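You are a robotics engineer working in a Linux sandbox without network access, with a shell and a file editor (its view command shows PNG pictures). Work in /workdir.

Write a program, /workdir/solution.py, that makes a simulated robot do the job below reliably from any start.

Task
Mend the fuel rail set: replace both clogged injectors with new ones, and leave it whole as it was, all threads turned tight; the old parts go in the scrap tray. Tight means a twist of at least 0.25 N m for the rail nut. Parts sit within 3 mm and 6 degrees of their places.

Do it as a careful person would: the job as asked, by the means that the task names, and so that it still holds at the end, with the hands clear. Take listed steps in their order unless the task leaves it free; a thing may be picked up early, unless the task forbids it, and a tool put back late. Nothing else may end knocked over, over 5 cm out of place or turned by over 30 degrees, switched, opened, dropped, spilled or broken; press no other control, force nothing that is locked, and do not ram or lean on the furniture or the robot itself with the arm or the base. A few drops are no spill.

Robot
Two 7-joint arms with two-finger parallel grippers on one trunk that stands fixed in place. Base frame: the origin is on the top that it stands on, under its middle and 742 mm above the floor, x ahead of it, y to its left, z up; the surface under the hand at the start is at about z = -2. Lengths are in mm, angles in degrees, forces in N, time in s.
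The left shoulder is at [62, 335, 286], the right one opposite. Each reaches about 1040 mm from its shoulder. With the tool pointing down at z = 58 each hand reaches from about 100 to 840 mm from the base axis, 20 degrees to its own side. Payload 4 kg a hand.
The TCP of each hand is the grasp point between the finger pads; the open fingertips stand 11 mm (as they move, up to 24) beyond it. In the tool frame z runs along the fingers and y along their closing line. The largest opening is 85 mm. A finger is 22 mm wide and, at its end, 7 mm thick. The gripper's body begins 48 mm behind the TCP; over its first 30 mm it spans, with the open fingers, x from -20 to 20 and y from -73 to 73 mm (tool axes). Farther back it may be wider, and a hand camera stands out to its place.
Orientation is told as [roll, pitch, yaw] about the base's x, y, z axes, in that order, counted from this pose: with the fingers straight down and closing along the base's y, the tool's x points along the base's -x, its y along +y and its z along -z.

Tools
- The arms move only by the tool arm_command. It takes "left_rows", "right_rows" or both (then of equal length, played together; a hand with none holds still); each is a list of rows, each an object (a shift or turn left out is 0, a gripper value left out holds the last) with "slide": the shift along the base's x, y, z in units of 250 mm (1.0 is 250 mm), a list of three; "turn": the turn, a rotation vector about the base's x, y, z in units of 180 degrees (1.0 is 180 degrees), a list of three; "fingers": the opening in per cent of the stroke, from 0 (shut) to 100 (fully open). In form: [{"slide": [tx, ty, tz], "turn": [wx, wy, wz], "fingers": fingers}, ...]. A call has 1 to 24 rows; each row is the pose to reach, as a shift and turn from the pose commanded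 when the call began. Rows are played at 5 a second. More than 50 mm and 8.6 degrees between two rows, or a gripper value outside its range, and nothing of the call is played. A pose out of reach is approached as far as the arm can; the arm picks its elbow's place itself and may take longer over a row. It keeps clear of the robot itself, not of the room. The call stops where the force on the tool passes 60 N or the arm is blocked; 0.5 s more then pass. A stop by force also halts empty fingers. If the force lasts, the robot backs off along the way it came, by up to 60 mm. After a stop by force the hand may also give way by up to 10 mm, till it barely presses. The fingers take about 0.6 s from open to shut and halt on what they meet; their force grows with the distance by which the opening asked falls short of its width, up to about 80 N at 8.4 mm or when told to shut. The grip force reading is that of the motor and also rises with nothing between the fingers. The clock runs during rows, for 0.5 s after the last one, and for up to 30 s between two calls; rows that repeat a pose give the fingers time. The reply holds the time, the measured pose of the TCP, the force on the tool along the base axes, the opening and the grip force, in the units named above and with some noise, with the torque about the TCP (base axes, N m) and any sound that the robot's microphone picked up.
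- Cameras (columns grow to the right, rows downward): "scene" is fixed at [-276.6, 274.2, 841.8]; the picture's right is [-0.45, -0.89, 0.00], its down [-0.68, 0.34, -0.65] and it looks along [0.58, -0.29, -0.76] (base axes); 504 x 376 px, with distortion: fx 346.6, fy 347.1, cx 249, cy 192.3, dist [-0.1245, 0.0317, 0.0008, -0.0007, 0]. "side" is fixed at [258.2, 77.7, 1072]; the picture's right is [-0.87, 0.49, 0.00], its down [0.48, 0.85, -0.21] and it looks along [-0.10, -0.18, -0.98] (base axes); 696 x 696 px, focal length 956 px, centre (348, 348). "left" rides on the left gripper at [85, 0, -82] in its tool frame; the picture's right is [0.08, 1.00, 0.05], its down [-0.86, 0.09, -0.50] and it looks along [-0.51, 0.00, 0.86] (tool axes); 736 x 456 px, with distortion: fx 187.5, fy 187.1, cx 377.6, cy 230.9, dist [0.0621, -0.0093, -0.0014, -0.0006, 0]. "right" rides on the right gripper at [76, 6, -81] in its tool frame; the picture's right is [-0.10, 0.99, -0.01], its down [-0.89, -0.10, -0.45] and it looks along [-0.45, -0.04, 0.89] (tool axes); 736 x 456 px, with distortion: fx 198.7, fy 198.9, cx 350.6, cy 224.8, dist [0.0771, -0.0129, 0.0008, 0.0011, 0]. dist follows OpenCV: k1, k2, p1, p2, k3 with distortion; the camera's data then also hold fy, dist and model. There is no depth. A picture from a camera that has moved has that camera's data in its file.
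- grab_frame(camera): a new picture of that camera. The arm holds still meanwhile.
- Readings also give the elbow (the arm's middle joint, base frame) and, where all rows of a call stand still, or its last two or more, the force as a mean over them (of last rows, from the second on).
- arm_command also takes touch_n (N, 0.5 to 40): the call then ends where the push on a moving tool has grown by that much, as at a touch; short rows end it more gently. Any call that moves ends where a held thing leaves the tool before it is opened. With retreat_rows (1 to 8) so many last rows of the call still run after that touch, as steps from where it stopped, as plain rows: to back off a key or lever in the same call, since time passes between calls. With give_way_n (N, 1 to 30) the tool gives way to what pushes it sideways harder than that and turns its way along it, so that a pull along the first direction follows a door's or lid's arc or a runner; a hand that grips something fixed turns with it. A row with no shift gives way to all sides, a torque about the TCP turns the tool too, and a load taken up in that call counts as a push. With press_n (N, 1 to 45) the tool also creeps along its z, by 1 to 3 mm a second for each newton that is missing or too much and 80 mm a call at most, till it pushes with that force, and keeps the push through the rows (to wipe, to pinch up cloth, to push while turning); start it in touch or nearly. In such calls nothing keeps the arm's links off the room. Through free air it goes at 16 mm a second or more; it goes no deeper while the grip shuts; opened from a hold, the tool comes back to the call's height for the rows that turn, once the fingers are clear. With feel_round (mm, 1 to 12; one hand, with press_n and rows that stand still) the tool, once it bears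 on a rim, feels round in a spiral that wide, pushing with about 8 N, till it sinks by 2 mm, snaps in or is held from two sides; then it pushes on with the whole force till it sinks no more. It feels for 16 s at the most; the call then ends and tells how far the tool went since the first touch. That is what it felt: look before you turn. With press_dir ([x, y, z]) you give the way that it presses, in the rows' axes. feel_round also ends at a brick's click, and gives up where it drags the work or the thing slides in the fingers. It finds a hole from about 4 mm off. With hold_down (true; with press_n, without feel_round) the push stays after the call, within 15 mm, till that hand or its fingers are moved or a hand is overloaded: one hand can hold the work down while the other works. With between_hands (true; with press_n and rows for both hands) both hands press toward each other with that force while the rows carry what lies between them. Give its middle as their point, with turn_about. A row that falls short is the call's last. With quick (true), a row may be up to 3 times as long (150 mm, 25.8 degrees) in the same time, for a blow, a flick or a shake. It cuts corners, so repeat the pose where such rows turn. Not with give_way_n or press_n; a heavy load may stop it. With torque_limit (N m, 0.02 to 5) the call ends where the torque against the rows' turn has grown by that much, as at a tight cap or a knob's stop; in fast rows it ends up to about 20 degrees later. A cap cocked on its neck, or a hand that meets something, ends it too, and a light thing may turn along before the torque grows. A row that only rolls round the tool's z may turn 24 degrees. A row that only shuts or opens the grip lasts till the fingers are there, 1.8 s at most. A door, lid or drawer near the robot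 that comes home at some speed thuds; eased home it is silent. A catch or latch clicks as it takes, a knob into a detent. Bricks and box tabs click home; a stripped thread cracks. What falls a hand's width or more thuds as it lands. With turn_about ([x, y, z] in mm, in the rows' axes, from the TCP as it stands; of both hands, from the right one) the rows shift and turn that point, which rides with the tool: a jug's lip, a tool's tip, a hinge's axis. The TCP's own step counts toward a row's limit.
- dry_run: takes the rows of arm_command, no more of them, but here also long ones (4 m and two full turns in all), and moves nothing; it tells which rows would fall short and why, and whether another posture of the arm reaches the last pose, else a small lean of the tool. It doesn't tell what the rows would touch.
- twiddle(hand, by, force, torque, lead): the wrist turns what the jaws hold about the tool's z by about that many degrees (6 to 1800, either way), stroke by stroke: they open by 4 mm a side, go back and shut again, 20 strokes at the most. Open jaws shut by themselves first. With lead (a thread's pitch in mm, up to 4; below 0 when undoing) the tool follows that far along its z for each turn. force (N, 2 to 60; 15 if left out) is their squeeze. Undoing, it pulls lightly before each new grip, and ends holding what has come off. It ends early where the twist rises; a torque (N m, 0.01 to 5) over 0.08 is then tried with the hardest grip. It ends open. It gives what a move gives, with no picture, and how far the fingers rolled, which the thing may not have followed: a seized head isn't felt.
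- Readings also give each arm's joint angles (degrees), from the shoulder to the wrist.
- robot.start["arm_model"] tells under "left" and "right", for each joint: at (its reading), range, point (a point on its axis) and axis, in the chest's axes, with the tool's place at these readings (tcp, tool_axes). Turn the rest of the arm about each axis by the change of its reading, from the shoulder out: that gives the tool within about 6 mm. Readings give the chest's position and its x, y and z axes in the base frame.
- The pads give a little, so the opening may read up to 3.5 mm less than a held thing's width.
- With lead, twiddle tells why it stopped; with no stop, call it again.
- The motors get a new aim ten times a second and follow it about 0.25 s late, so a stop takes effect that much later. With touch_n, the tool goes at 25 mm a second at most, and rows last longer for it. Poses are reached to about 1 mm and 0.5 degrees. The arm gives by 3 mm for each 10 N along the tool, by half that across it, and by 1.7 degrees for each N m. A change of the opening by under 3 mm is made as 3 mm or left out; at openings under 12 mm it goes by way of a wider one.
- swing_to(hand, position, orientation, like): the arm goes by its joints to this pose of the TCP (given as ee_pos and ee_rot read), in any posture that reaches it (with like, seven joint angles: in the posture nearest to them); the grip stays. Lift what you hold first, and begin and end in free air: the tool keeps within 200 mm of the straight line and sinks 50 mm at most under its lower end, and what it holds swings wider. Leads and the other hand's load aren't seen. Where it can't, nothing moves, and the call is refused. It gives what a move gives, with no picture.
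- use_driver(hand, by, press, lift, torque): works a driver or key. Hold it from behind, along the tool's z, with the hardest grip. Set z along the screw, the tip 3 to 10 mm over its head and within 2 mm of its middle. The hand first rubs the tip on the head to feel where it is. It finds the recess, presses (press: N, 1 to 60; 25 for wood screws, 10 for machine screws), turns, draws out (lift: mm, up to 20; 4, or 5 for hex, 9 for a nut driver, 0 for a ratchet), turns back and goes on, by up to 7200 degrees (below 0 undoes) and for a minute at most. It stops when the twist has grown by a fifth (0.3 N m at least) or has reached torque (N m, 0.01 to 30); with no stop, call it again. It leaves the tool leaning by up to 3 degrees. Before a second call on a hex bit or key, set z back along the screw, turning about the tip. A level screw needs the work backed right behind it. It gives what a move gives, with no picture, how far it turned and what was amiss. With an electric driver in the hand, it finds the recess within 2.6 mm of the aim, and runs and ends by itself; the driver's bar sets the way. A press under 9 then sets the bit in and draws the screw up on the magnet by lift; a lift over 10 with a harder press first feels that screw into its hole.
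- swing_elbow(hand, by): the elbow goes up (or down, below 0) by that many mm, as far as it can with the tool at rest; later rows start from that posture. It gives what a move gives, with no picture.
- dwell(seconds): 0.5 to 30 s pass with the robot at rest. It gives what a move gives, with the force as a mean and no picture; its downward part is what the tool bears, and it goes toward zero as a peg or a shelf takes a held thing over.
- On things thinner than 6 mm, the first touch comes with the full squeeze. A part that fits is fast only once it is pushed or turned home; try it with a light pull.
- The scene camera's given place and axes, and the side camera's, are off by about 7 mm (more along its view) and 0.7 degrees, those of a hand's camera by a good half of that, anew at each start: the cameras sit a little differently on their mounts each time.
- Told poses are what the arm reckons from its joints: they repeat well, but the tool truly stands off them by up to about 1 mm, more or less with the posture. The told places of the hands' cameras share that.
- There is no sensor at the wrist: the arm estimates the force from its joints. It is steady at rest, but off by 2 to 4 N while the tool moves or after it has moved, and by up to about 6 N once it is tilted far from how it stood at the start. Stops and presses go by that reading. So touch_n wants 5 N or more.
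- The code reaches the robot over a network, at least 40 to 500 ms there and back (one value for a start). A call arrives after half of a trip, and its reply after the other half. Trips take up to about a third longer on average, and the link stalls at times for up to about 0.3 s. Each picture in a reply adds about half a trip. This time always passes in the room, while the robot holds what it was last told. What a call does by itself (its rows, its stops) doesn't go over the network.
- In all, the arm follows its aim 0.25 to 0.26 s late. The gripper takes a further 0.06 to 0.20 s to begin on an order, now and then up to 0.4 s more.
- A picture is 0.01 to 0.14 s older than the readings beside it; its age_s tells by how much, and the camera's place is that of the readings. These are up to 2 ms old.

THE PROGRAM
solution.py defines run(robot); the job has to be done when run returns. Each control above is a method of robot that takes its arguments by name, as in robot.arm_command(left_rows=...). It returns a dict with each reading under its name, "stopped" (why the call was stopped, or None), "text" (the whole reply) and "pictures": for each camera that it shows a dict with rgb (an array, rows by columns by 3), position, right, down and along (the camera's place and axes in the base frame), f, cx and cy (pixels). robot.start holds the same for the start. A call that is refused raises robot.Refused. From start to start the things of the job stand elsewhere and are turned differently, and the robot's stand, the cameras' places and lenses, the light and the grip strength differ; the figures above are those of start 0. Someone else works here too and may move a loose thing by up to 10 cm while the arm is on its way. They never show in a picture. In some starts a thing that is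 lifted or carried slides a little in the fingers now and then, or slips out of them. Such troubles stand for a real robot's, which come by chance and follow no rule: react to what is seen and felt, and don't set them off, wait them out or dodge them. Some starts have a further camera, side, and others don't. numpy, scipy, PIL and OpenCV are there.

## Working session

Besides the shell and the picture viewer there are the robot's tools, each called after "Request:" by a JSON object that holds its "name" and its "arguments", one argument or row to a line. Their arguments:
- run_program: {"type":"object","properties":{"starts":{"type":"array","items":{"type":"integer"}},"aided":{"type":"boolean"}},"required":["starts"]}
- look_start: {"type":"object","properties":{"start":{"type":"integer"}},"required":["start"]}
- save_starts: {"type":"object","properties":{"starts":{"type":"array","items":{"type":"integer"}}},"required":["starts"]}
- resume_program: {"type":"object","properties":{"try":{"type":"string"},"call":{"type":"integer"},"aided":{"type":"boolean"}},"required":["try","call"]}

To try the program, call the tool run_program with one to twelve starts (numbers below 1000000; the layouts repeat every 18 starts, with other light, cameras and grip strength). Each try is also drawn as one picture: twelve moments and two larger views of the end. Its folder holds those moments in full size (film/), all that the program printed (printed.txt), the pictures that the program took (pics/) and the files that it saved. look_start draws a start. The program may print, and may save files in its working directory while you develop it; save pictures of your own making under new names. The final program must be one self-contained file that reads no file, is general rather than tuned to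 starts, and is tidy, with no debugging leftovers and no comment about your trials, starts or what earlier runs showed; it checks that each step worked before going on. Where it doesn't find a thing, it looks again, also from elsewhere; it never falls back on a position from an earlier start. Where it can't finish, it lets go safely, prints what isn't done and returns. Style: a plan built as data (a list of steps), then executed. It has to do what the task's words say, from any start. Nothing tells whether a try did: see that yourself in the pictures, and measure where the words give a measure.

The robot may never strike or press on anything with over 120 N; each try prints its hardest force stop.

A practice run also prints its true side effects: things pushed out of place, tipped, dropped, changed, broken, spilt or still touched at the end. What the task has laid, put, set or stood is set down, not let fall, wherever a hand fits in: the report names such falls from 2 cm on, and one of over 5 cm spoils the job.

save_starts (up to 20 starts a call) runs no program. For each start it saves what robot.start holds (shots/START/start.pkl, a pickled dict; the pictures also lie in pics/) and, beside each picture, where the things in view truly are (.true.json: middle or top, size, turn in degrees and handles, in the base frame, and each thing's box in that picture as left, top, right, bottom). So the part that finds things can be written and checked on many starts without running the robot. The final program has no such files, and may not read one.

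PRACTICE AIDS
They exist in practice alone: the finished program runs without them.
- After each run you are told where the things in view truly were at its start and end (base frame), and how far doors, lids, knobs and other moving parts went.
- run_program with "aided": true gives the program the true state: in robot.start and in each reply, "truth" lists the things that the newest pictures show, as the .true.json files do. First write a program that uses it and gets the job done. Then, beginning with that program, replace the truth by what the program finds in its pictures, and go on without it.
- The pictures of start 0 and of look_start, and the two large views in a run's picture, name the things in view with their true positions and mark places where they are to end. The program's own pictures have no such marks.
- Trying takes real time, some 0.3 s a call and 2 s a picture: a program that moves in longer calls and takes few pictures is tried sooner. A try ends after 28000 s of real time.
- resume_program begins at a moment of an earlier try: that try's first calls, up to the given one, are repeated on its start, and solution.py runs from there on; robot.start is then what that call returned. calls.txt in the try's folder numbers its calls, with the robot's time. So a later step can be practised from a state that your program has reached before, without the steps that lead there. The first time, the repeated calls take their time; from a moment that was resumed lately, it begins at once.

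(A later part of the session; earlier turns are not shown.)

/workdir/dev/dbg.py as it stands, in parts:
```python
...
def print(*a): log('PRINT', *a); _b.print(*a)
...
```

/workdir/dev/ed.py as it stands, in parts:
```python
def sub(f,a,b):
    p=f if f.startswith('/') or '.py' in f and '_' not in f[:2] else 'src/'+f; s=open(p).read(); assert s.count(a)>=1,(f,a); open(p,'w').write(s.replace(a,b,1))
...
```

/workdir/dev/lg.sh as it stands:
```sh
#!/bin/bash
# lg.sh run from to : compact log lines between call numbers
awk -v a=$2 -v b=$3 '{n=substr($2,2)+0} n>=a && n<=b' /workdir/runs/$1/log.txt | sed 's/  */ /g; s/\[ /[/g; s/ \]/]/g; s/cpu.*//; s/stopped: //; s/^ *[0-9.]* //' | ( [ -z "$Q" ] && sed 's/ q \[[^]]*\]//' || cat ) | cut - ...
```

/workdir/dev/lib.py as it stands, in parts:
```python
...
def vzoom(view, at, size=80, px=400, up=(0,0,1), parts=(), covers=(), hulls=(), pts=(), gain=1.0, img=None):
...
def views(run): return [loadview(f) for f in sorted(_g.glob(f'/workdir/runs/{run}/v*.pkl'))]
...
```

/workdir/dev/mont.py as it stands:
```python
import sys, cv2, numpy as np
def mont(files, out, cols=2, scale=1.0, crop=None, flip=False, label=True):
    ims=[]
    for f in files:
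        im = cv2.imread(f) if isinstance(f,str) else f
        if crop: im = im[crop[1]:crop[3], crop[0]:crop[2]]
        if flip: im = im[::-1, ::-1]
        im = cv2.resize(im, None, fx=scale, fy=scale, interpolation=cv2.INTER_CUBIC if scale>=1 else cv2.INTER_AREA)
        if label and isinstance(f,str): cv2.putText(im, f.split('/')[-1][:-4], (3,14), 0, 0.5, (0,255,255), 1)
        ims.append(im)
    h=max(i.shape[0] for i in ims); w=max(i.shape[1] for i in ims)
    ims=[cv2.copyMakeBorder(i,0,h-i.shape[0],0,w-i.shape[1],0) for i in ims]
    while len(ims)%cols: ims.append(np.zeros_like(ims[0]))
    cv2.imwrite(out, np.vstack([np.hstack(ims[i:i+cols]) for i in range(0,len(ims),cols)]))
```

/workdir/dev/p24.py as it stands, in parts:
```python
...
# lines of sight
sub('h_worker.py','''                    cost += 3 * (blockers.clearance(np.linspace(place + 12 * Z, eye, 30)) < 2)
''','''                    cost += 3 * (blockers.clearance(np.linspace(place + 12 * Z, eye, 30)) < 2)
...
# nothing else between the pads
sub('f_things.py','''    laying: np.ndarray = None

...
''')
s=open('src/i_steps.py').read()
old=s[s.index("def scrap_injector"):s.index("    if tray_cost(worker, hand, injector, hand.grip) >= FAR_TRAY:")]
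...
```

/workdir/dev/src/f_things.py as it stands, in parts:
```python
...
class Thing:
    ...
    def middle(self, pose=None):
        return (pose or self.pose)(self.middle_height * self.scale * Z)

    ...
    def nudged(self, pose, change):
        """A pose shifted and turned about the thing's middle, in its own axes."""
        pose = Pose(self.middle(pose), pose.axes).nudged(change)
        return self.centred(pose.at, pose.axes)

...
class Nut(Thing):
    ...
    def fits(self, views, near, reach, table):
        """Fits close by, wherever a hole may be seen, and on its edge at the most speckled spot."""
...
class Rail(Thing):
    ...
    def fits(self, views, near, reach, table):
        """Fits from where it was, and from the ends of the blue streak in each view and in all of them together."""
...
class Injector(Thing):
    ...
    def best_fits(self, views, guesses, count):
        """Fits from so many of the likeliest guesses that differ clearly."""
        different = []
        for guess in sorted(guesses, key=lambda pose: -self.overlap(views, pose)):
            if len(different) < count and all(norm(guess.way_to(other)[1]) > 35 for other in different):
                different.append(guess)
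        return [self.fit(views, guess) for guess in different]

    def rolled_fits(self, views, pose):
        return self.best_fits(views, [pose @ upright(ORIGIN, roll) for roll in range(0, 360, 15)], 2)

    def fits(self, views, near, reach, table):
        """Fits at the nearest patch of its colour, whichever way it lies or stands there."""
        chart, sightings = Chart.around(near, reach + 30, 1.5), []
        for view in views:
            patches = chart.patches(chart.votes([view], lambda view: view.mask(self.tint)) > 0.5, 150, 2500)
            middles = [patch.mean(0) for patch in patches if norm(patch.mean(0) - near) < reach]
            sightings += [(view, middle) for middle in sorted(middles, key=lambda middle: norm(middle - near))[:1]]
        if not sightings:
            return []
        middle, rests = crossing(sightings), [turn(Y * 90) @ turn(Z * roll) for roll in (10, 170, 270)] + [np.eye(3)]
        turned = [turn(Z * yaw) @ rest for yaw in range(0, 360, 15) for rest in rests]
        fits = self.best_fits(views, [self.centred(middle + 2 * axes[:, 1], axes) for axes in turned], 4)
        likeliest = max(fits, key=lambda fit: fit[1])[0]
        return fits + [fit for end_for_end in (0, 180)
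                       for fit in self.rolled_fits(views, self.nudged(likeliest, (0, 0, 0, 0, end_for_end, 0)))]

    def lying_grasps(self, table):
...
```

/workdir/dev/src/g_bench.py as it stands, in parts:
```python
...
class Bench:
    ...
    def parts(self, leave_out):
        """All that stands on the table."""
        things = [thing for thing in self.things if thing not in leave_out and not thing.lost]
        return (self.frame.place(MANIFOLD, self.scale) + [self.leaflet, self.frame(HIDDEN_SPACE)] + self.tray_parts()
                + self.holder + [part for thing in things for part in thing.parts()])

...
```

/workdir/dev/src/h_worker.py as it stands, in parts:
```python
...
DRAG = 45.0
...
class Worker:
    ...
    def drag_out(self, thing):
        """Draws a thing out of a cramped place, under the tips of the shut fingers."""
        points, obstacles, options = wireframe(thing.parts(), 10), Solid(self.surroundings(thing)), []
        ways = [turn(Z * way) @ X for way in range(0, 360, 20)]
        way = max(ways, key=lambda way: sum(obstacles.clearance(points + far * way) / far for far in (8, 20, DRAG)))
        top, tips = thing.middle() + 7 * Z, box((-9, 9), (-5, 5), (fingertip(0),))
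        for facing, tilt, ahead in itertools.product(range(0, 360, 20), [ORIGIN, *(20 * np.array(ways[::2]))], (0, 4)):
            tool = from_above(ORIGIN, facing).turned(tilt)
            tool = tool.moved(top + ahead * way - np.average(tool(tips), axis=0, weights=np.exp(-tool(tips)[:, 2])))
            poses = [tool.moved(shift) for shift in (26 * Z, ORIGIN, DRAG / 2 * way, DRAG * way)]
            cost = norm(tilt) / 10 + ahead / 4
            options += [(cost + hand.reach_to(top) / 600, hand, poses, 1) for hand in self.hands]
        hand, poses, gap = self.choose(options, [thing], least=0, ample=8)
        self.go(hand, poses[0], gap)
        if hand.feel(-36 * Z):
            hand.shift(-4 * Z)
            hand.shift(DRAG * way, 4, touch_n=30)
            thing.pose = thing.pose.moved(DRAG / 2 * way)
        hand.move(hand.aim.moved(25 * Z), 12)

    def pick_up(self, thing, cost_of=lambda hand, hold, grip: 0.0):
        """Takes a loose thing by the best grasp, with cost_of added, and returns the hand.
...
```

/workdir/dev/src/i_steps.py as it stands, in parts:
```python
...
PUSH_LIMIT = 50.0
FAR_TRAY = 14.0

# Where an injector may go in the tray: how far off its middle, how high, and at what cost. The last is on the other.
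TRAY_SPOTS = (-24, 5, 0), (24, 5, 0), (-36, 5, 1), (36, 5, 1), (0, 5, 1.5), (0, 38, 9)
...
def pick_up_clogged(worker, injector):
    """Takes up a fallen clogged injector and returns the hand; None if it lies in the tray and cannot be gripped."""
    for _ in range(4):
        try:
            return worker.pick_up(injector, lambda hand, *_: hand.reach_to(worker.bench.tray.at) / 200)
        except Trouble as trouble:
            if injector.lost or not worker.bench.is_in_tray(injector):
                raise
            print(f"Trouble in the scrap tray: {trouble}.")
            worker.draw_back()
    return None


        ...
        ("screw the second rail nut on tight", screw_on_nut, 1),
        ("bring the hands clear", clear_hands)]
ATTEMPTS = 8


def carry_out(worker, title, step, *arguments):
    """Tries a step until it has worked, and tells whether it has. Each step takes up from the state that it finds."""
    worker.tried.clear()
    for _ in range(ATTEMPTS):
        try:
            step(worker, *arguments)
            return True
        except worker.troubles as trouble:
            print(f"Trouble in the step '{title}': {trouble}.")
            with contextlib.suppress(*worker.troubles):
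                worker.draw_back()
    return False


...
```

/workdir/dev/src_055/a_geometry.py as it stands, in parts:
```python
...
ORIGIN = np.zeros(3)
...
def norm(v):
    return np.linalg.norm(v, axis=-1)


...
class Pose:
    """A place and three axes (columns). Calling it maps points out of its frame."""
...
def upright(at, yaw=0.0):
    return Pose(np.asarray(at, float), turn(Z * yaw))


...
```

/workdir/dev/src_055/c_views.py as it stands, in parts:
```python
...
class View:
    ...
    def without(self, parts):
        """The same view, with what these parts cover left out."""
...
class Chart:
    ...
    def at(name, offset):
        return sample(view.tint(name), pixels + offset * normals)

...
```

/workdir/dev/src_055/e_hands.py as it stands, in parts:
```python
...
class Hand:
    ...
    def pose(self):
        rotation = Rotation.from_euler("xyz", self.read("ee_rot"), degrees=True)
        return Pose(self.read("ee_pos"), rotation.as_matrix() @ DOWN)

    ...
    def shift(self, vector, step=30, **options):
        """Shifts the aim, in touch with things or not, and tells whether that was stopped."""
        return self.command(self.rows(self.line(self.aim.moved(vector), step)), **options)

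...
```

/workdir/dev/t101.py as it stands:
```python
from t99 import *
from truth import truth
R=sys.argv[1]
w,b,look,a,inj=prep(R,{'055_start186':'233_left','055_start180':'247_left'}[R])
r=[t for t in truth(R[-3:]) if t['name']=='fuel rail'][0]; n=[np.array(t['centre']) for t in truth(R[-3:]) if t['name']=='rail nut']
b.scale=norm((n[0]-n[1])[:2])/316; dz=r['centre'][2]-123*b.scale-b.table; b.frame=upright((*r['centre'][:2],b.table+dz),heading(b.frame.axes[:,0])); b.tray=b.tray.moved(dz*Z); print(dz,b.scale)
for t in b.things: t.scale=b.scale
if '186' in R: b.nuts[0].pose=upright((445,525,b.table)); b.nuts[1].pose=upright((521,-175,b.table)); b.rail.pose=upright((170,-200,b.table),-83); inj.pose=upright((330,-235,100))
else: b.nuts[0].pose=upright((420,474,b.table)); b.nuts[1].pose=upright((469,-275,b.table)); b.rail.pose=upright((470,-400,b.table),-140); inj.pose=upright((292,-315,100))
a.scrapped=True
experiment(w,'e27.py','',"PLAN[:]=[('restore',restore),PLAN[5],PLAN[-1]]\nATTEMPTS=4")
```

```bash
cd /workdir/dev && cat src/d_parts.py | grep -n -A8 "INJECTOR" | head -40; cat > t103.py <<'E'
from lib import *
V=views('058_start180')
B=V[8].d['bench']; sc=B[1]; table=B[0][0][2]
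first=Injector(Pose(*B[2][5][1]),sc,tint='brown')
inj=Injector(Pose(*B[2][6][1]),sc,tint='brown')
ims=[]
for pr in ((6,7),(9,10),(11,12),(14,15),(17,18)):
    vs=[V[k-1].without(first.parts()) for k in pr]
    T=[t for t in vs[-1].d['truth'] if 'injector' in t['name']]; t=min(T,key=lambda t:norm(inj.middle()-t['centre'])); print(pr,t['centre'],t['yaw'],t['tilt'],t.get('size'))
    F=inj.fits(vs,inj.middle(),125,table)
    for p,m in F: print('    %.2f'%m,inj.middle(p),'axis',p.axes[:,2],'conn',-p.axes[:,1],'low %.1f'%(np.vstack(inj.parts(p))[:,2].min()-table))
    p=max(F,key=lambda f:f[1])[0]
    ims+=[vzoom(v,(256,-272,14),120,300,up=(1,0,0),parts=inj.parts(p)) for v in vs]
mont(ims,'/workdir/v/a.jpg',5)
E
python3 t103.py
```

```text
39:INJECTOR_BODY = [lathe((23, 9.9), (50.8, 9.9), (54, 7.5)), CONNECTOR(box((-6.9, 6.9), (-19, -6), (-4.4, 4.4)))]
40:INJECTOR_ENDS = [lathe((0.5, 5), (3, 6.5), (13.5, 6.5)), lathe((13.5, 8.9), (23, 8.9)),
41-                 lathe((54, 6.4), (61, 6.4), (64, 4.3))]
42:INJECTOR_RINGS = [lathe((7.8, 6.8)), lathe((59.5, 6.7))]
43:INJECTOR_SOCKET = [CONNECTOR(box((-5.5, 5.5), (-19.4, -18.4), (-4, 4)))]
44:INJECTOR = INJECTOR_BODY + INJECTOR_ENDS
45-
46-# The spares holder, from the table under its middle.
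47-HOLDER = [box((-24, 24), (-59, 59), (0, 4))] + [lathe((4, 14), (21, 14)) + (0, y, 0) for y in (-32, 32)]
48-
49-TRAY_HEIGHT, TRAY_SIDES = 36.0, (112, 150)
50-
51-# The leaflet's stand, from the middle of its front edge; x runs from -1 to 1 over its width.
52-LEAFLET = np.vstack([box((-1, 1), (-8, 215), (0,)), box((-1, 1), (150, 215), (297,))])
(6, 7) [254.0, -274.0, 16.0] 105.0 90 [19.0, 29.0, 61.0]
    0.45 [ 255.14 -273.79   11.55] axis [-0.96 -0.29  0.02] conn [0.   0.05 1.  ] low 4.1
    0.50 [ 253.28 -274.65   12.4 ] axis [0.97 0.22 0.06] conn [-0.08  0.08  0.99] low 4.3
    0.45 [ 253.83 -274.73   12.92] axis [0.97 0.21 0.08] conn [ 0.22 -0.96 -0.16] low 4.6
    0.47 [ 250.9  -274.82   14.18] axis [-0.96 -0.24  0.11] conn [ 0.16 -0.86 -0.49] low 2.2
    0.51 [ 253.29 -274.62   12.22] axis [0.97 0.22 0.06] conn [-0.13  0.3   0.94] low 4.2
    0.52 [ 253.38 -274.62   12.32] axis [0.97 0.22 0.07] conn [ 0.    0.28 -0.96] low -4.5
    0.69 [ 247.82 -275.91   11.87] axis [-0.96 -0.26  0.  ] conn [-0.05  0.2   0.98] low 4.7
    0.66 [ 247.83 -275.93   11.88] axis [-0.96 -0.27 -0.  ] conn [-0.06  0.2  -0.98] low -5.1
(9, 10) [258.0, -273.0, 15.0] 100.0 90 [19.0, 29.0, 61.0]
    0.49 [ 261.17 -268.71   11.35] axis [0.99 0.15 0.06] conn [ 0.01 -0.44  0.9 ] low 3.3
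    0.48 [ 258.05 -269.44   11.37] axis [-0.98 -0.19  0.05] conn [ 0.12 -0.4   0.91] low 3.6
    0.45 [ 260.48 -271.94   16.39] axis [ 0.94  0.29 -0.17] conn [-0.29  0.96  0.04] low 7.4
    0.46 [ 257.84 -269.67   11.67] axis [-0.98 -0.21  0.06] conn [ 0.2  -0.96 -0.17] low 3.6
    0.52 [ 261.51 -268.77   11.57] axis [0.99 0.15 0.06] conn [ 0.02  0.3  -0.95] low -5.3
    0.51 [ 261.34 -268.72   11.5 ] axis [0.99 0.15 0.07] conn [-0.12  0.42  0.9 ] low 3.4
    0.50 [ 258.02 -269.44   11.35] axis [-0.98 -0.19  0.04] conn [-0.04  0.4   0.92] low 3.6
    0.51 [ 258.14 -269.54   11.61] axis [-0.98 -0.2   0.04] conn [-0.1   0.27 -0.96] low -5.3
(11, 12) [258.0, -273.0, 15.0] 100.0 90 [19.0, 29.0, 61.0]
    0.53 [ 262.17 -269.37   13.15] axis [0.98 0.13 0.12] conn [-0.08 -0.32  0.94] low 4.0
    0.46 [ 258.16 -270.07   11.72] axis [-0.97 -0.23  0.01] conn [ 0.07 -0.26  0.96] low 4.4
    0.50 [ 262.26 -269.37   13.11] axis [0.98 0.13 0.12] conn [-0.16  0.94  0.31] low 4.2
    0.51 [ 256.8  -271.02   13.96] axis [-0.96 -0.25  0.12] conn [-0.25  0.59 -0.77] low -1.6
    0.56 [ 262.2  -269.4    13.18] axis [0.98 0.12 0.12] conn [ 0.06  0.45 -0.89] low -3.3
    0.53 [ 262.21 -269.39   13.24] axis [0.98 0.13 0.13] conn [-0.16  0.32  0.93] low 4.1
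    0.49 [ 258.57 -270.13   12.16] axis [-0.97 -0.23 -0.08] conn [-0.04  0.48 -0.88] low -5.0
    0.47 [ 258.33 -270.04   11.84] axis [-0.97 -0.22 -0.06] conn [-0.1   0.18  0.98] low 4.1
(14, 15) [257.0, -273.0, 15.0] 99.0 90 [19.0, 29.0, 61.0]
    0.54 [ 263.13 -269.07   11.49] axis [0.99 0.17 0.  ] conn [ 0.07 -0.44  0.9 ] low 4.3
    0.50 [ 256.14 -269.33    9.2 ] axis [-0.97 -0.24  0.09] conn [ 0.17 -0.34  0.92] low 0.7
    0.48 [ 256.17 -269.55    9.51] axis [-0.97 -0.24  0.1 ] conn [-0.26  0.93 -0.25] low 0.9
    0.56 [ 262.69 -269.91   13.01] axis [0.99 0.15 0.02] conn [-0.08  0.65 -0.76] low -2.7
    0.57 [ 263.18 -269.06   11.52] axis [0.99 0.17 0.  ] conn [-0.04  0.24 -0.97] low -5.5
    0.53 [ 263.18 -269.14   11.57] axis [0.99 0.17 0.  ] conn [-0.   -0.01  1.  ] low 4.4
    0.54 [ 260.47 -268.29    9.05] axis [-0.97 -0.18 -0.13] conn [-0.01  0.61 -0.79] low -7.5
    0.49 [ 260.94 -267.61    7.44] axis [-0.94 -0.31  0.12] conn [ 0.32 -0.78  0.54] low -1.6
(17, 18) [259.0, -273.0, 11.0] -74.0 90 [19.0, 29.0, 61.0]
    0.52 [ 258.91 -268.9    13.12] axis [ 0.9   0.42 -0.12] conn [ 0.28 -0.34  0.9 ] low 4.7
    0.56 [ 253.82 -270.32   15.42] axis [-0.98 -0.08 -0.17] conn [ 0.15 -0.89 -0.43] low 3.4
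    0.47 [ 256.8  -272.01   12.32] axis [-0.76 -0.59  0.27] conn [0.2  0.18 0.96] low -0.7
    0.46 [ 259.24 -272.39   14.6 ] axis [-0.84 -0.53 -0.04] conn [-0.49  0.8  -0.34] low 4.4
    0.70 [ 251.55 -269.95   11.87] axis [-0.96 -0.29 -0.  ] conn [ 0.28 -0.94 -0.21] low 3.9
    0.68 [ 251.46 -269.91   11.75] axis [-0.96 -0.28  0.  ] conn [ 0.25 -0.84  0.48] low 4.6
    0.53 [ 253.47 -269.33   11.8 ] axis [0.99 0.13 0.06] conn [ 0.11 -0.97  0.21] low 3.8
    0.54 [ 253.79 -269.21   11.97] axis [0.99 0.13 0.09] conn [ 0.05 -0.83  0.55] low 3.5
```

View /workdir/v/a.jpg

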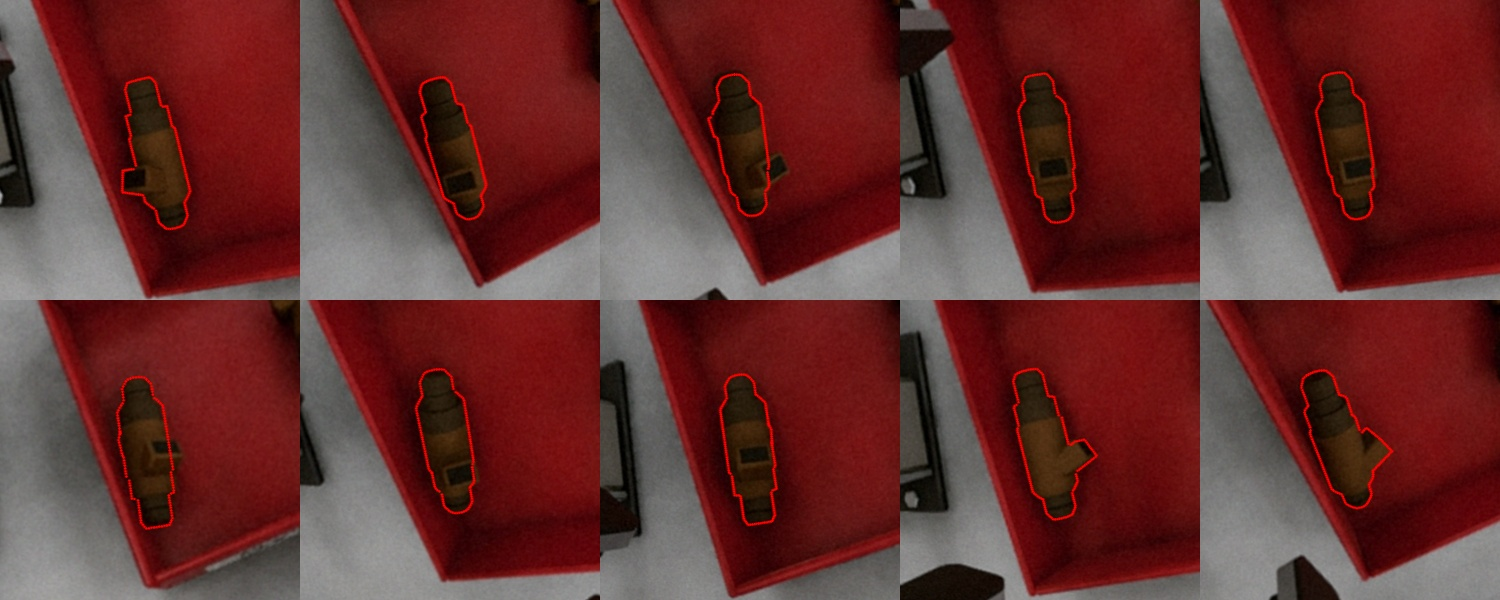

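```bash
cd /workdir/dev && grep -n "rolled_fits" src/* && cat > p25.py <<'E'
from ed import sub
sub('f_things.py','''    def rolled_fits(self, views, pose):
        return self.best_fits(views, [pose @ upright(ORIGIN, roll) for roll in range(0, 360, 15)], 2)
''','''    def rolled_fits(self, views, pose):
        """Fits from a pose rolled about its axis, but not with the connector underneath."""
        rolled = [pose @ upright(ORIGIN, roll) for roll in range(0, 360, 15)]
        return self.best_fits(views, [pose for pose in rolled if pose.axes[2, 1] < 0.7], 2)
''')
sub('f_things.py','''        return fits + [fit for end_for_end in (0, 180)
                       for fit in self.rolled_fits(views, self.nudged(likeliest, (0, 0, 0, 0, end_for_end, 0)))]
''','''        return fits + [fit for end_for_end, shift in ((0, 0), (180, 0), (180, -12))
                       for fit in self.rolled_fits(views, self.nudged(likeliest, (0, 0, shift, 0, end_for_end, 0)))]
''')
E
python3 p25.py && python3 t103.py | awk '/^\(/{print; next} {print}' | sort -s -k1,1 >/dev/null; python3 t103.py | grep -v "^    0\.[0-5]"; cat t11.py | head -40; cat par.sh
```

```text
src/f_things.py:354:    def rolled_fits(self, views, pose):
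src/f_things.py:371:                       for fit in self.rolled_fits(views, self.nudged(likeliest, (0, 0, 0, 0, end_for_end, 0)))]
(6, 7) [254.0, -274.0, 16.0] 105.0 90 [19.0, 29.0, 61.0]
    0.69 [ 247.82 -275.91   11.87] axis [-0.96 -0.26  0.  ] conn [-0.05  0.2   0.98] low 4.7
    0.62 [ 247.82 -275.92   11.87] axis [-0.96 -0.27  0.  ] conn [ 0.14 -0.52  0.84] low 4.7
(9, 10) [258.0, -273.0, 15.0] 100.0 90 [19.0, 29.0, 61.0]
    0.64 [ 250.3  -270.93   11.64] axis [-0.99 -0.17  0.01] conn [ 0.02 -0.06  1.  ] low 4.4
    0.65 [ 250.3  -270.92   11.62] axis [-0.99 -0.17  0.01] conn [ 0.1  -0.54  0.84] low 4.4
(11, 12) [258.0, -273.0, 15.0] 100.0 90 [19.0, 29.0, 61.0]
    0.63 [ 250.67 -271.24   12.23] axis [-0.99 -0.17  0.02] conn [0.01 0.05 1.  ] low 4.8
    0.67 [ 250.64 -271.16   12.28] axis [-0.99 -0.17  0.02] conn [ 0.11 -0.54  0.83] low 4.9
(14, 15) [257.0, -273.0, 15.0] 99.0 90 [19.0, 29.0, 61.0]
    0.67 [ 250.48 -271.41   11.64] axis [-0.99 -0.17  0.01] conn [-0.11  0.63 -0.77] low -4.3
    0.63 [ 250.49 -271.41   11.69] axis [-0.99 -0.17  0.01] conn [0.   0.03 1.  ] low 4.5
(17, 18) [259.0, -273.0, 11.0] -74.0 90 [19.0, 29.0, 61.0]
    0.70 [ 251.55 -269.95   11.87] axis [-0.96 -0.29 -0.  ] conn [ 0.28 -0.94 -0.21] low 3.9
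    0.68 [ 251.46 -269.91   11.75] axis [-0.96 -0.28  0.  ] conn [ 0.25 -0.84  0.48] low 4.6
from lib import *
import time,sys
for r in sys.argv[1:]:
    M=meta(r); out=[]
    for k,g in itertools.groupby(M,key=lambda m:(m[1]['who'],m[1]['tag'])):
        g=[n for n,d in g]
        if 'close_views' in k[0]:
            kind='nut' if 'nut' in k[1] else 'rail' if 'rail' in k[1] else 'injector'
            for j in range(0,min(len(g),4)-1,2):
                vs=[V(r,n) for n in g[j:j+2]]; vs=[v.without(armparts(v)+STAND_PARTS) for v in vs]; v=vs[0]
                P=[Pose(*p) for n,p in v.d['bench'][2] if n.endswith(kind)]
                p=min(P,key=lambda p:sum(norm(w.tool.local(p.at+p.axes[:,2]*{'nut':7,'rail':22,'injector':39}[kind])[:2]) for w in vs))
                th={'nut':Nut,'rail':Rail,'injector':Injector}[kind](p,scale(v))
                if 'scrap' in k[1]: th.tint='brown'
                vs=[w.without(x for q in P if q is not p for x in th.parts(q)) for w in vs]
                t=time.time(); pose,m=th.find(vs,th.middle(),125,frame(v).at[2]); c=pose(np.array({'nut':(0,0,7.5),'rail':(0,0,23),'injector':(0,-5,32)}[kind])*th.scale); T=near(v,c,{'rail':'fuel rail'}.get(kind,kind))
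                out.append('%s%d m%.2f %s t%.0f/%s %.0fs'%(kind[0],g[j],m,T and str((c-T['centre']).round(1)).replace('  ',' '),angle_between(pose.axes[:,2],Z),T and int(T['tilt']),time.time()-t))
    print(r[4:],' | '.join(out),flush=True)
#!/bin/bash
# par.sh script args... : splits args over two processes
export OMP_NUM_THREADS=1 OPENBLAS_NUM_THREADS=1; s=$1; shift; R=("$@"); n=$(( (${#R[@]}+1)/2 ))
python3 $s ${R[@]:0:$n} > /tmp/o1 2>&1 & python3 $s ${R[@]:$n} > /tmp/o2 2>&1; wait; cat /tmp/o1 /tmp/o2
```

```bash
cd /workdir/dev && cat > p26.py <<'E'
from ed import sub
sub('f_things.py','if pose.axes[2, 1] < 0.7], 2)','if pose.axes[2, 1] < 0.45], 2)')
sub('h_worker.py','''            hand.shift(-4 * Z)
            hand.shift(DRAG * way, 4, touch_n=30)
''','''            hand.shift(-4 * Z)
            sinking = np.clip(hand.aim.at[2] - poses[1].at[2] + 2, 0, 9)
            if not hand.shift(DRAG / 3 * way - sinking * Z, 4, touch_n=30):
                hand.shift(2 * DRAG / 3 * way, 4, touch_n=30)
''')
sub('h_worker.py','''"""Draws a thing out of a cramped place, under the tips of the shut fingers."""''','''"""Draws a thing out of a cramped place under the tips of the shut fingers, which follow if it rolls over."""''')
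sub('i_steps.py','''    for _ in range(4):
        try:
            return worker.pick_up(injector''','''    for _ in range(ATTEMPTS):
        try:
            return worker.pick_up(injector''')
sub('i_steps.py','''        ("bring the hands clear", clear_hands)]
ATTEMPTS = 8
''','''        ("bring the hands clear", clear_hands)]
''')
sub('i_steps.py','''FAR_TRAY = 14.0
''','''FAR_TRAY = 14.0
ATTEMPTS = 8
''')
E
python3 p26.py && sed -i 's/\\nATTEMPTS=4//' t101.py && python3 t101.py 055_start180 && ./mk.sh e27.py
```

```text
055_start180 tray [ 291.6  -315.26   -1.9 ] 67.07279698757588 first [ 310.09 -325.61   12.72] 0.8 [ 0.61  0.79 -0.01]
-0.40004732896007056 0.9536296711783052
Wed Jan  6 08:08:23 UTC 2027
```

Request:
{"name": "resume_program", "arguments": {
  "try": "055_start180",
  "call": 235,
  "aided": true
}}

```text
start 180: the program ran to its end; ended at 1022 s after 258 calls; force stops 0; side effects: inj scrap was pushed out of place; inj old was dropped, not set down; clogged injector was let fall 12 cm into its place; picture: runs/059_start180/film.png
truly, at the start (base frame, mm): fuel rail middle [235.0, -24.0, 115.0], turned -80.0 degrees; port injector middle [214.0, 76.0, 72.0], turned -80.0 degrees; port injector middle [225.0, 9.0, 72.0], turned -80.0 degrees; port injector middle [276.0, 147.0, 8.0], turned 54.0 degrees; port injector middle [32.0, 200.0, 7.0], turned -103.0 degrees; rail nut middle [210.0, 124.0, 133.0], turned -71.0 degrees; rail nut middle [261.0, -173.0, 132.0], turned -149.0 degrees; clogged injector middle [236.0, -59.0, 72.0], turned -80.0 degrees; clogged injector middle [248.0, -127.0, 72.0], turned -80.0 degrees; scrap tray inside top [292.0, -315.0, 2.0], turned 113.0 degrees; leaflet middle [484.0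, 116.0, 128.0], turned -84.0 degrees; scrap tray middle [292.0, -315.0, 16.0], turned -67.0 degrees
truly, at the end (base frame, mm): fuel rail middle [470.0, -424.0, 20.0], turned -155.0 degrees; port injector middle [214.0, 76.0, 72.0], turned -80.0 degrees; port injector middle [225.0, 9.0, 72.0], turned -80.0 degrees; port injector middle [276.0, 147.0, 8.0], turned 57.0 degrees; port injector middle [32.0, 200.0, 7.0], turned -103.0 degrees; rail nut middle [397.0, 476.0, 5.0], turned 50.0 degrees; rail nut middle [520.0, -275.0, 5.0], turned 88.0 degrees; clogged injector middle [361.0, -389.0, 11.0], turned 95.0 degrees; clogged injector middle [315.0, -359.0, 11.0], turned 44.0 degrees; scrap tray inside top [335.0, -355.0, 2.0], turned 109.0 degrees; scrap tray middle [335.0, -355.0, 16.0], turned -71.0 degrees
Trouble in the scrap tray: the injector lay too cramped to be gripped.
Trouble in the scrap tray: the injector lay too cramped to be gripped.
Trouble in the scrap tray: the injector lay too cramped to be gripped.
Trouble in the scrap tray: the injector lay too cramped to be gripped.
Trouble in the scrap tray: there is no pose with room enough.
Trouble in the scrap tray: there is no pose with room enough.
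Trouble in the scrap tray: there is no pose with room enough.
Trouble in the scrap tray: the injector lay too cramped to be gripped.
Not done: a clogged injector has fallen into the tray and could not be laid down anew.
Not done: the pads slip on a rail nut before it is surely tight.
```

```bash
cd /workdir/dev && W=130 ./lg.sh 059_start180 0 400 | grep "drag_out\|SEE\|PRINT" | head -70; cat > t102.py <<'E'
from lib import *
import sys
V=views(sys.argv[1])
ims=[]; last=None
for k,v in enumerate(V):
    T=[(t['name'][:7],t['centre'],t['yaw']) for t in v.d['truth'] or [] if t['name'] in('clogged injector','scrap tray')]
    if T!=last and len(T)==3:
        print(k+1,v.d['call'],T); last=T
        im=vzoom(v,(300,-320,14),240,370,up=(1,0,0),gain=1.5); cv2.putText(im,'v%d #%d'%(k+1,v.d['call']),(3,14),0,.5,(0,255,255)); ims.append(im)
mont(ims[:8],'/workdir/v/a.jpg',4)
E
python3 t102.py 059_start180
```

```text
#9 SEE injector find match 0.75 [309.3 -340.4 11.9] yaw 98.3 tilt 89.0 | err [-0.7 -0.4 0.9] yaw 90.0 tilt 90 
#15 SEE injector find match 0.79 [254.7 -274. 16.7] yaw 105.2 tilt 89.6 | err [0.7 0. 0.7] yaw 105.0 tilt 90 
#25 SEE injector find match 0.66 [253.8 -273.4 16.1] yaw 105.4 tilt 89.7 | err [-0.2 0.6 0.1] yaw 105.0 tilt 90 
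#35 R shift<feel<drag_out [253.4 -283.1 54.8] [19. 7. 100.9] g 0.0 F [-1 1 2] T 0.08 stopped in row 11 (right hand): the force on 
#36 R shift<feel<drag_out [253.2 -283.4 54.9] [19. 7. 100.9] g 0.0 F [-1 0 2] T 0.05 stopped in row 3 (right hand): the force on t
#37 R shift<drag_out<choose [253.3 -283. 54.6] [19.1 7. 101.] g 0.0 F [0 -1 15] T 0.06
#38 R shift<drag_out<choose [260.5 -296.1 41.4] [19. 7. 100.9] g 0.0 F [-1 0 1] T 0.05
#39 R shift<drag_out<choose [276.3 -321.8 41.6] [19. 7. 100.9] g 0.0 F [0 1 1] T 0.12
#40 R follow<move<drag_out [275.8 -321.8 67.2] [19. 7. 100.9] g 0.0 F [0 1 1] T -0.02
#40 PRINT Trouble in the scrap tray: the injector lay too cramped to be gripped.
#51 SEE injector find match 0.52 [259.9 -271.4 17.4] yaw 94.3 tilt 71.9 | err [3.9 0.6 3.4] yaw 98.0 tilt 90 
#57 SEE injector find match 0.73 [256.2 -271.1 13.9] yaw 98.0 tilt 89.5 | err [0.2 0.9 -0.1] yaw 98.0 tilt 90 
#68 R shift<feel<drag_out [255.4 -272.9 45.3] [15.8 12.9 121.5] g 0.0 F [-1 0 2] T -0.12 stopped in row 16 (right hand): the force
#69 R shift<feel<drag_out [255.3 -272.6 45.1] [15.8 12.9 121.5] g 0.0 F [-2 1 2] T -0.02 stopped in row 4 (right hand): the force 
#70 R shift<drag_out<choose [255.3 -272.7 44.9] [15.7 12.9 121.5] g 0.0 F [-2 2 13] T -0.01
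#71 R shift<drag_out<choose [261.7 -284.6 45.2] [15.8 12.8 121.7] g 0.0 F [-1 3 12] T -0.09
#72 R shift<drag_out<choose [276.6 -310.9 45.] [15.8 12.8 121.7] g 0.0 F [-2 4 13] T -0.02
#73 R follow<move<drag_out [277.3 -312.3 66.2] [15.8 12.9 121.5] g 0.0 F [0 0 2] T -0.16
#73 PRINT Trouble in the scrap tray: the injector lay too cramped to be gripped.
#84 SEE injector find match 0.72 [278.6 -318.7 11.2] yaw -80.0 tilt 89.6 | err [0.6 0.3 0.2] yaw -82.0 tilt 90 
#98 L shift<feel<drag_out [271.4 -315.4 44.4] [-0.2 0.1 120.4] g 0.0 F [-2 1 1] T 0.14 stopped in row 19 (left hand): the force on
#99 L shift<feel<drag_out [271.5 -315.5 44.4] [0. 0.6 120.4] g 0.0 F [-1 0 2] T 0.11 stopped in row 6 (left hand): the force on th
#100 L shift<drag_out<choose [272.2 -315.9 44.1] [-0.3 0.5 120.4] g 0.0 F [-1 1 6] T 0.12
#101 L shift<drag_out<choose [286. -310.7 44.] [-0.2 0.5 120.4] g 0.0 F [-1 -1 7] T 0.12
#102 L shift<drag_out<choose [314.1 -300.4 44.2] [-0.2 0.5 120.4] g 0.0 F [-2 0 7] T 0.07
#103 L follow<move<drag_out [313.7 -299. 65.3] [-0.3 0.2 120.4] g 0.0 F [-2 0 0] T 0.06
#103 PRINT Trouble in the scrap tray: the injector lay too cramped to be gripped.
#112 SEE injector find match 0.70 [320.7 -305.6 10.8] yaw -85.9 tilt 90.6 | err [-0.3 0.4 -0.2] yaw -82.0 tilt 90 
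#125 L shift<feel<drag_out [314.5 -303. 44.1] [-0.2 0.2 119.5] g 0.0 F [-4 1 0] T 0.18 stopped in row 19 (left hand): the force on
#126 L shift<feel<drag_out [313.7 -302.8 44.2] [-0.1 0.7 119.6] g 0.0 F [-3 0 0] T 0.17 stopped in row 6 (left hand): the force on
#127 L shift<drag_out<choose [314.4 -303.5 43.9] [0. 0.2 119.6] g 0.0 F [-3 0 5] T 0.18
#128 L shift<drag_out<choose [300.5 -307.9 44.] [-0.1 0.3 119.6] g 0.0 F [-2 2 5] T -0.01
#129 L shift<drag_out<choose [272.3 -318.3 43.8] [-0.1 0.3 119.6] g 0.0 F [-1 1 5] T 0.16
#130 L follow<move<drag_out [272. -317.5 64.7] [-0.1 0. 119.6] g 0.0 F [-4 1 0] T 0.11
#130 PRINT Trouble in the scrap tray: the injector lay too cramped to be gripped.
#139 SEE injector find match 0.76 [278.8 -325.5 10.8] yaw -85.0 tilt 90.5 | err [-0.2 0.5 -0.2] yaw -83.0 tilt 90 
#145 PRINT Trouble in the scrap tray: there is no pose with room enough.
#156 SEE injector find match 0.73 [278.6 -325.2 10.9] yaw -83.3 tilt 90.1 | err [-0.4 0.8 -0.1] yaw -83.0 tilt 90 
#162 PRINT Trouble in the scrap tray: there is no pose with room enough.
#174 SEE injector find match 0.74 [278.7 -325.1 10.2] yaw -83.2 tilt 90.1 | err [-0.3 0.9 -0.8] yaw -83.0 tilt 90 
#180 PRINT Trouble in the scrap tray: there is no pose with room enough.
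#188 SEE injector find match 0.72 [279.1 -325.7 14.1] yaw 96.4 tilt 89.6 | err [0.1 0.3 3.1] yaw -83.0 tilt 90 
#196 R shift<feel<drag_out [275.2 -323.2 46.5] [15.9 12.9 121.9] g 0.0 F [0 2 2] T 0.01 stopped in row 16 (right hand): the force 
#197 R shift<feel<drag_out [275.1 -323.1 46.3] [15.9 12.9 122.] g 0.0 F [0 1 1] T -0.03 stopped in row 3 (right hand): the force o
#198 R shift<drag_out<choose [275.1 -323. 46.] [15.8 12.9 121.9] g 0.0 F [-1 3 13] T -0.01
#199 R shift<drag_out<choose [286.4 -314.3 44.8] [15.9 12.8 121.7] g 0.0 F [-1 0 7] T -0.04
#200 R shift<drag_out<choose [309.7 -294.8 44.7] [15.8 12.8 121.7] g 0.0 F [-2 1 10] T -0.04
#201 R follow<move<drag_out [309.4 -294.3 67.3] [15.7 12.6 121.8] g 0.0 F [-1 1 1] T -0.15
#201 PRINT Trouble in the scrap tray: the injector lay too cramped to be gripped.
#203 PRINT Not done: a clogged injector has fallen into the tray and could not be laid down anew.
#210 SEE injector find match 0.47 [313.9 -309.9 11.8] yaw -77.3 tilt 87.9 | err [-1.1 3.1 0.8] yaw -84.0 tilt 90 
#216 SEE injector find match 0.85 [315.1 -313.6 10.6] yaw -84.1 tilt 90.1 | err [0.1 -0.6 -0.4] yaw -84.0 tilt 90 
#223 SEE injector fit match 0.74 [315.1 -313.5 11.1] yaw -81.8 tilt 89.6 | err [0.1 -0.5 0.1] yaw -84.0 tilt 90 
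#223 SEE injector fit match 0.57 [315.2 -313.4 11.3] yaw -56.1 tilt 86.3 | err [0.2 -0.4 0.3] yaw -84.0 tilt 90 
#253 SEE injector find match 0.72 [314.6 -357.7 11.1] yaw 49.8 tilt 88.8 | err [-0.4 1.3 0.1] yaw 44.0 tilt 90 
#256 PRINT Not done: the pads slip on a rail nut before it is surely tight.
1 3 [('clogged', [310.0, -340.0, 11.0], 90.0), ('clogged', [254.0, -274.0, 16.0], 105.0), ('scrap t', [291.0, -316.0, 16.0], -67.0)]
9 48 [('clogged', [307.0, -334.0, 11.0], 88.0), ('clogged', [256.0, -272.0, 14.0], 98.0), ('scrap t', [289.0, -308.0, 16.0], -70.0)]
14 81 [('clogged', [329.0, -372.0, 11.0], 88.0), ('clogged', [278.0, -319.0, 11.0], -82.0), ('scrap t', [310.0, -347.0, 16.0], -70.0)]
17 109 [('clogged', [329.0, -374.0, 11.0], 88.0), ('clogged', [321.0, -306.0, 11.0], -82.0), ('scrap t', [311.0, -348.0, 16.0], -70.0)]
20 136 [('clogged', [330.0, -376.0, 11.0], 88.0), ('clogged', [279.0, -326.0, 11.0], -83.0), ('scrap t', [311.0, -350.0, 16.0], -70.0)]
32 207 [('clogged', [350.0, -371.0, 11.0], 87.0), ('clogged', [315.0, -313.0, 11.0], -84.0), ('scrap t', [331.0, -346.0, 16.0], -70.0)]
38 238 [('clogged', [350.0, -371.0, 11.0], 87.0), ('clogged', [332.0, -286.0, 122.0], 93.0), ('scrap t', [331.0, -346.0, 16.0], -70.0)]
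39 253 [('clogged', [361.0, -389.0, 11.0], 95.0), ('clogged', [315.0, -359.0, 11.0], 44.0), ('scrap t', [335.0, -355.0, 16.0], -71.0)]
```

View /workdir/v/a.jpg

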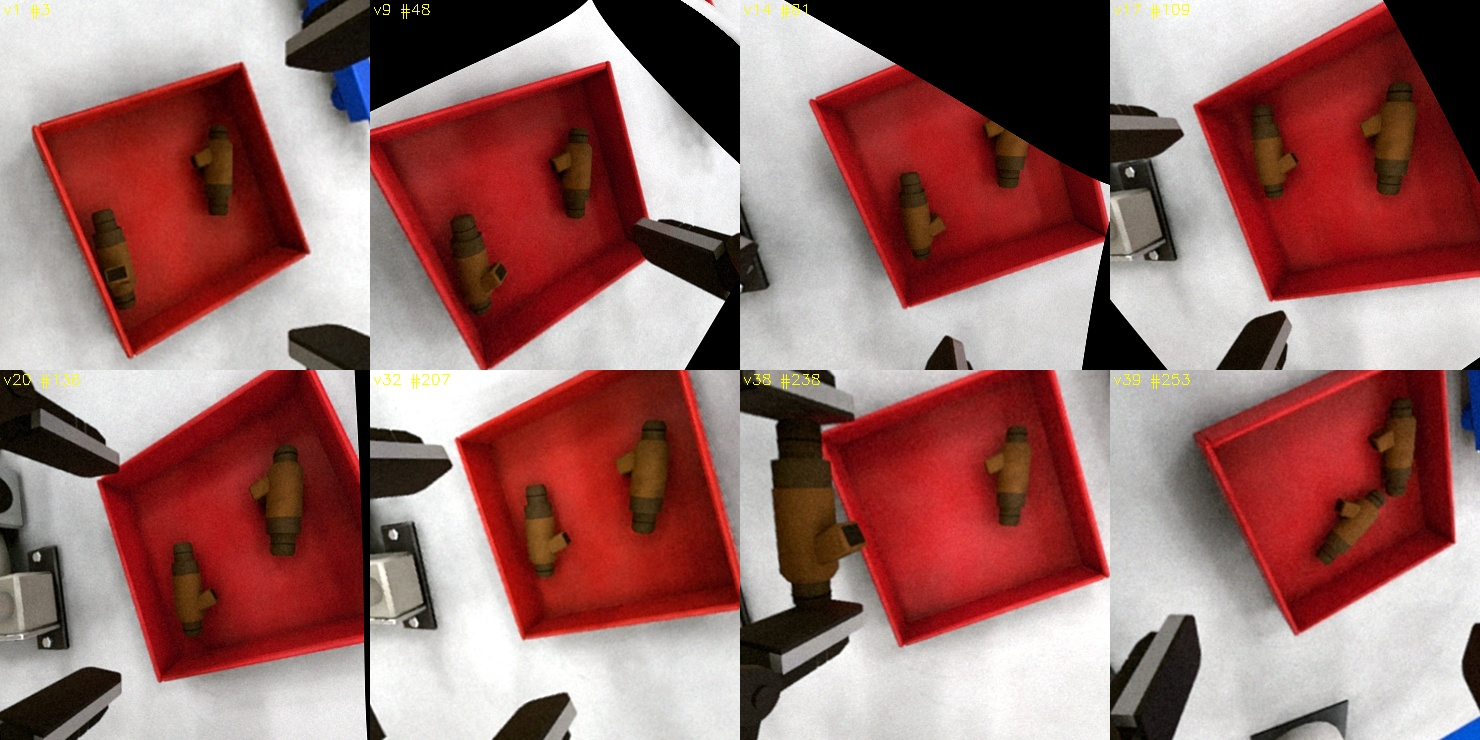

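```bash
cd /workdir/dev && cat src/b_robot_model.py; sed -n 1,200p src/a_geometry.py | grep -n -A32 "^class Solid"
```

```text
# ---------------------------------------------------------------- the robot's shape

OPEN = 85.3
SHOULDER = np.array([60.0, 330.0, 285.6])
UPPER_ARM, FOREARM, HAND_LENGTH = 420.8, 314.4, 309.5
JOINTS_EASY = np.array([(-120, 120), (-60, 90), (-1, 1), (25, 134), (-100, 100), (28, 100), (-110, 110)])
JOINTS_POSSIBLE = np.array([(-165, 165), (-110, 120), (-2, 2), (10, 142), (-150, 150), (12, 113), (-150, 150)])
JOINT_LEVERS = np.array([1, 1, 0, 0.8, 0.5, 0.6, 0.25])
WRIST_PARTS = [lathe((-135, 40), (-350, 50), sides=12), box((30, 74), (-47, 47), (-170, -133)),
               box((30, 115), (-24, 24), (-128, -68))]
STAND_PARTS = ([lathe((-15, 60), (135, 60)), box((-115, 0), (-36, 36), (85, 135)),
                rod((-20, 0, 100), (-100, 0, 750), 32)]
               + [part + SHOULDER * (1, side, 0) for side in (-1, 1)
                  for part in (box((-52, 52), (-52, 52), (-15, 6)), lathe((0, 48), (200, 48), (250, 58), (335, 58)))])


def fingertip(gap):
    """How far the fingertips stand beyond the TCP at this opening."""
    return np.sqrt(57.15 ** 2 - (gap / 2 - 5.4) ** 2) - 32.3


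def gripper_parts(gap):
    """The gripper as convex parts in the tool frame."""
    h, t = gap / 2, fingertip(gap)
    knuckle = box((-13.5, 13.5), (h + 21, h + 31), (t - 55, t - 46))
    hinge = box((-19.5, 19.5), (h + 1, h + 13), (t - 50, t - 39))
    finger = [box((-11, 11), (h, h + 7), (t - 38, t)),
              box((-7.5, 7.5), (h + 6, h + 14), (t - 42, t - 5)),
              np.vstack([knuckle, hinge * (0.7, 1, 1)]),
              np.vstack([knuckle, box((-13.5, 13.5), (50, 63 + h / 8), (-68 - h / 2, -60 - h / 2))]),
              np.vstack([hinge, box((-19.5, 19.5), (7, 19), (-83, -72))])]
    body = [lathe((-56, 30), (-73, 40), (-135, 40), sides=12), box((-58, -35), (-15, 15), (-118, -82))]
    return finger + [part * (1, -1, 1) for part in finger] + body


@functools.lru_cache(maxsize=None)
def hand_points(gap):
    """Points all over the gripper, its camera and the wrist, in the tool frame."""
    return np.vstack([wireframe(gripper_parts(gap), 12), wireframe(WRIST_PARTS, 30)])


def joints_for(side, tool):
    """The joint angles that give a tool pose with the elbow up (side: 1 left, -1 right)."""
    wrist = tool.backed(HAND_LENGTH).at - SHOULDER * (1, side, 1)
    bend = np.arccos(np.clip((wrist @ wrist - UPPER_ARM ** 2 - FOREARM ** 2) / (2 * UPPER_ARM * FOREARM), -1, 1))
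    lean = np.arctan2(norm(wrist[:2]), wrist[2])
    lean -= np.arctan2(FOREARM * np.sin(bend), UPPER_ARM + FOREARM * np.cos(bend))
    m = (turn(Z * heading(wrist)) @ turn(Y * np.degrees(lean + bend))).T @ tool.axes * (-1, -1, 1)
    rest = [lean, 0, bend, side * np.arctan2(m[1, 2], m[0, 2]), np.arccos(np.clip(m[2, 2], -1, 1)),
            side * np.arctan2(m[2, 1], -m[2, 0])]
    return np.array([-side * heading(wrist), *np.degrees(rest)])


def tool_for(side, joints):
    """The inverse of joints_for."""
    upper = turn(Z * -side * joints[0]) @ turn(Y * joints[1])
    fore = upper @ turn(Y * joints[3])
    axes = fore @ turn(Z * side * joints[4]) @ turn(Y * joints[5]) @ turn(Z * (side * joints[6] + 180))
    wrist = SHOULDER * (1, side, 1) + UPPER_ARM * upper[:, 2] + FOREARM * fore[:, 2]
    return Pose(wrist + HAND_LENGTH * axes[:, 2], axes)


def elbow_for(side, tool):
    joints = joints_for(side, tool)
    return SHOULDER * (1, side, 1) + turn(Z * -side * joints[0]) @ turn(Y * joints[1]) @ (UPPER_ARM * Z)


def strain(side, tool):
    """1 for each joint that is close to its end and a little for a straight wrist; infinite out of reach."""
    joints = joints_for(side, tool)
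    shares = ((joints[:, None] - JOINTS_EASY) / (JOINTS_POSSIBLE - JOINTS_EASY)).max(1).clip(0)
    return np.inf if shares.max() > 1 else float(shares @ shares + max(0, 50 - joints[5]) / 100)
149:class Solid:
150-    """Convex parts, given by their vertices and grown by margins, to which distances can be measured."""
151-
152-    def __init__(self, parts, margins=0.0):
153-        self.parts = list(parts)
154-        margins = np.broadcast_to(margins, len(self.parts))[:, None]
155-        self.faces = [np.unique(ConvexHull(part).equations.round(5), axis=0) - margin * (0, 0, 0, 1)
156-                      for part, margin in zip(self.parts, margins)]
157-        self.lows = np.array([part.min(0) for part in self.parts]) - margins
158-        self.highs = np.array([part.max(0) for part in self.parts]) + margins
159-
160-    def clearance(self, points, enough=60.0):
161-        """The least distance of the points, negative inside; off edges and corners it errs on the short side."""
162-        points = np.ascontiguousarray(points.T)
163-        apart = np.maximum(self.lows - points.max(1), points.min(1) - self.highs).max(1)
164-        for k in np.argsort(apart):
165-            if apart[k] >= enough:
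166-                break
167-            outside = np.maximum(self.lows[k, :, None] - points, points - self.highs[k, :, None]).max(0)
168-            near = outside < enough
169-            beyond = (self.faces[k][:, :3] @ points[:, near] + self.faces[k][:, 3:]).max(0)
170-            enough = np.maximum(beyond, outside[near]).min(initial=enough)
171-        return float(enough)
```

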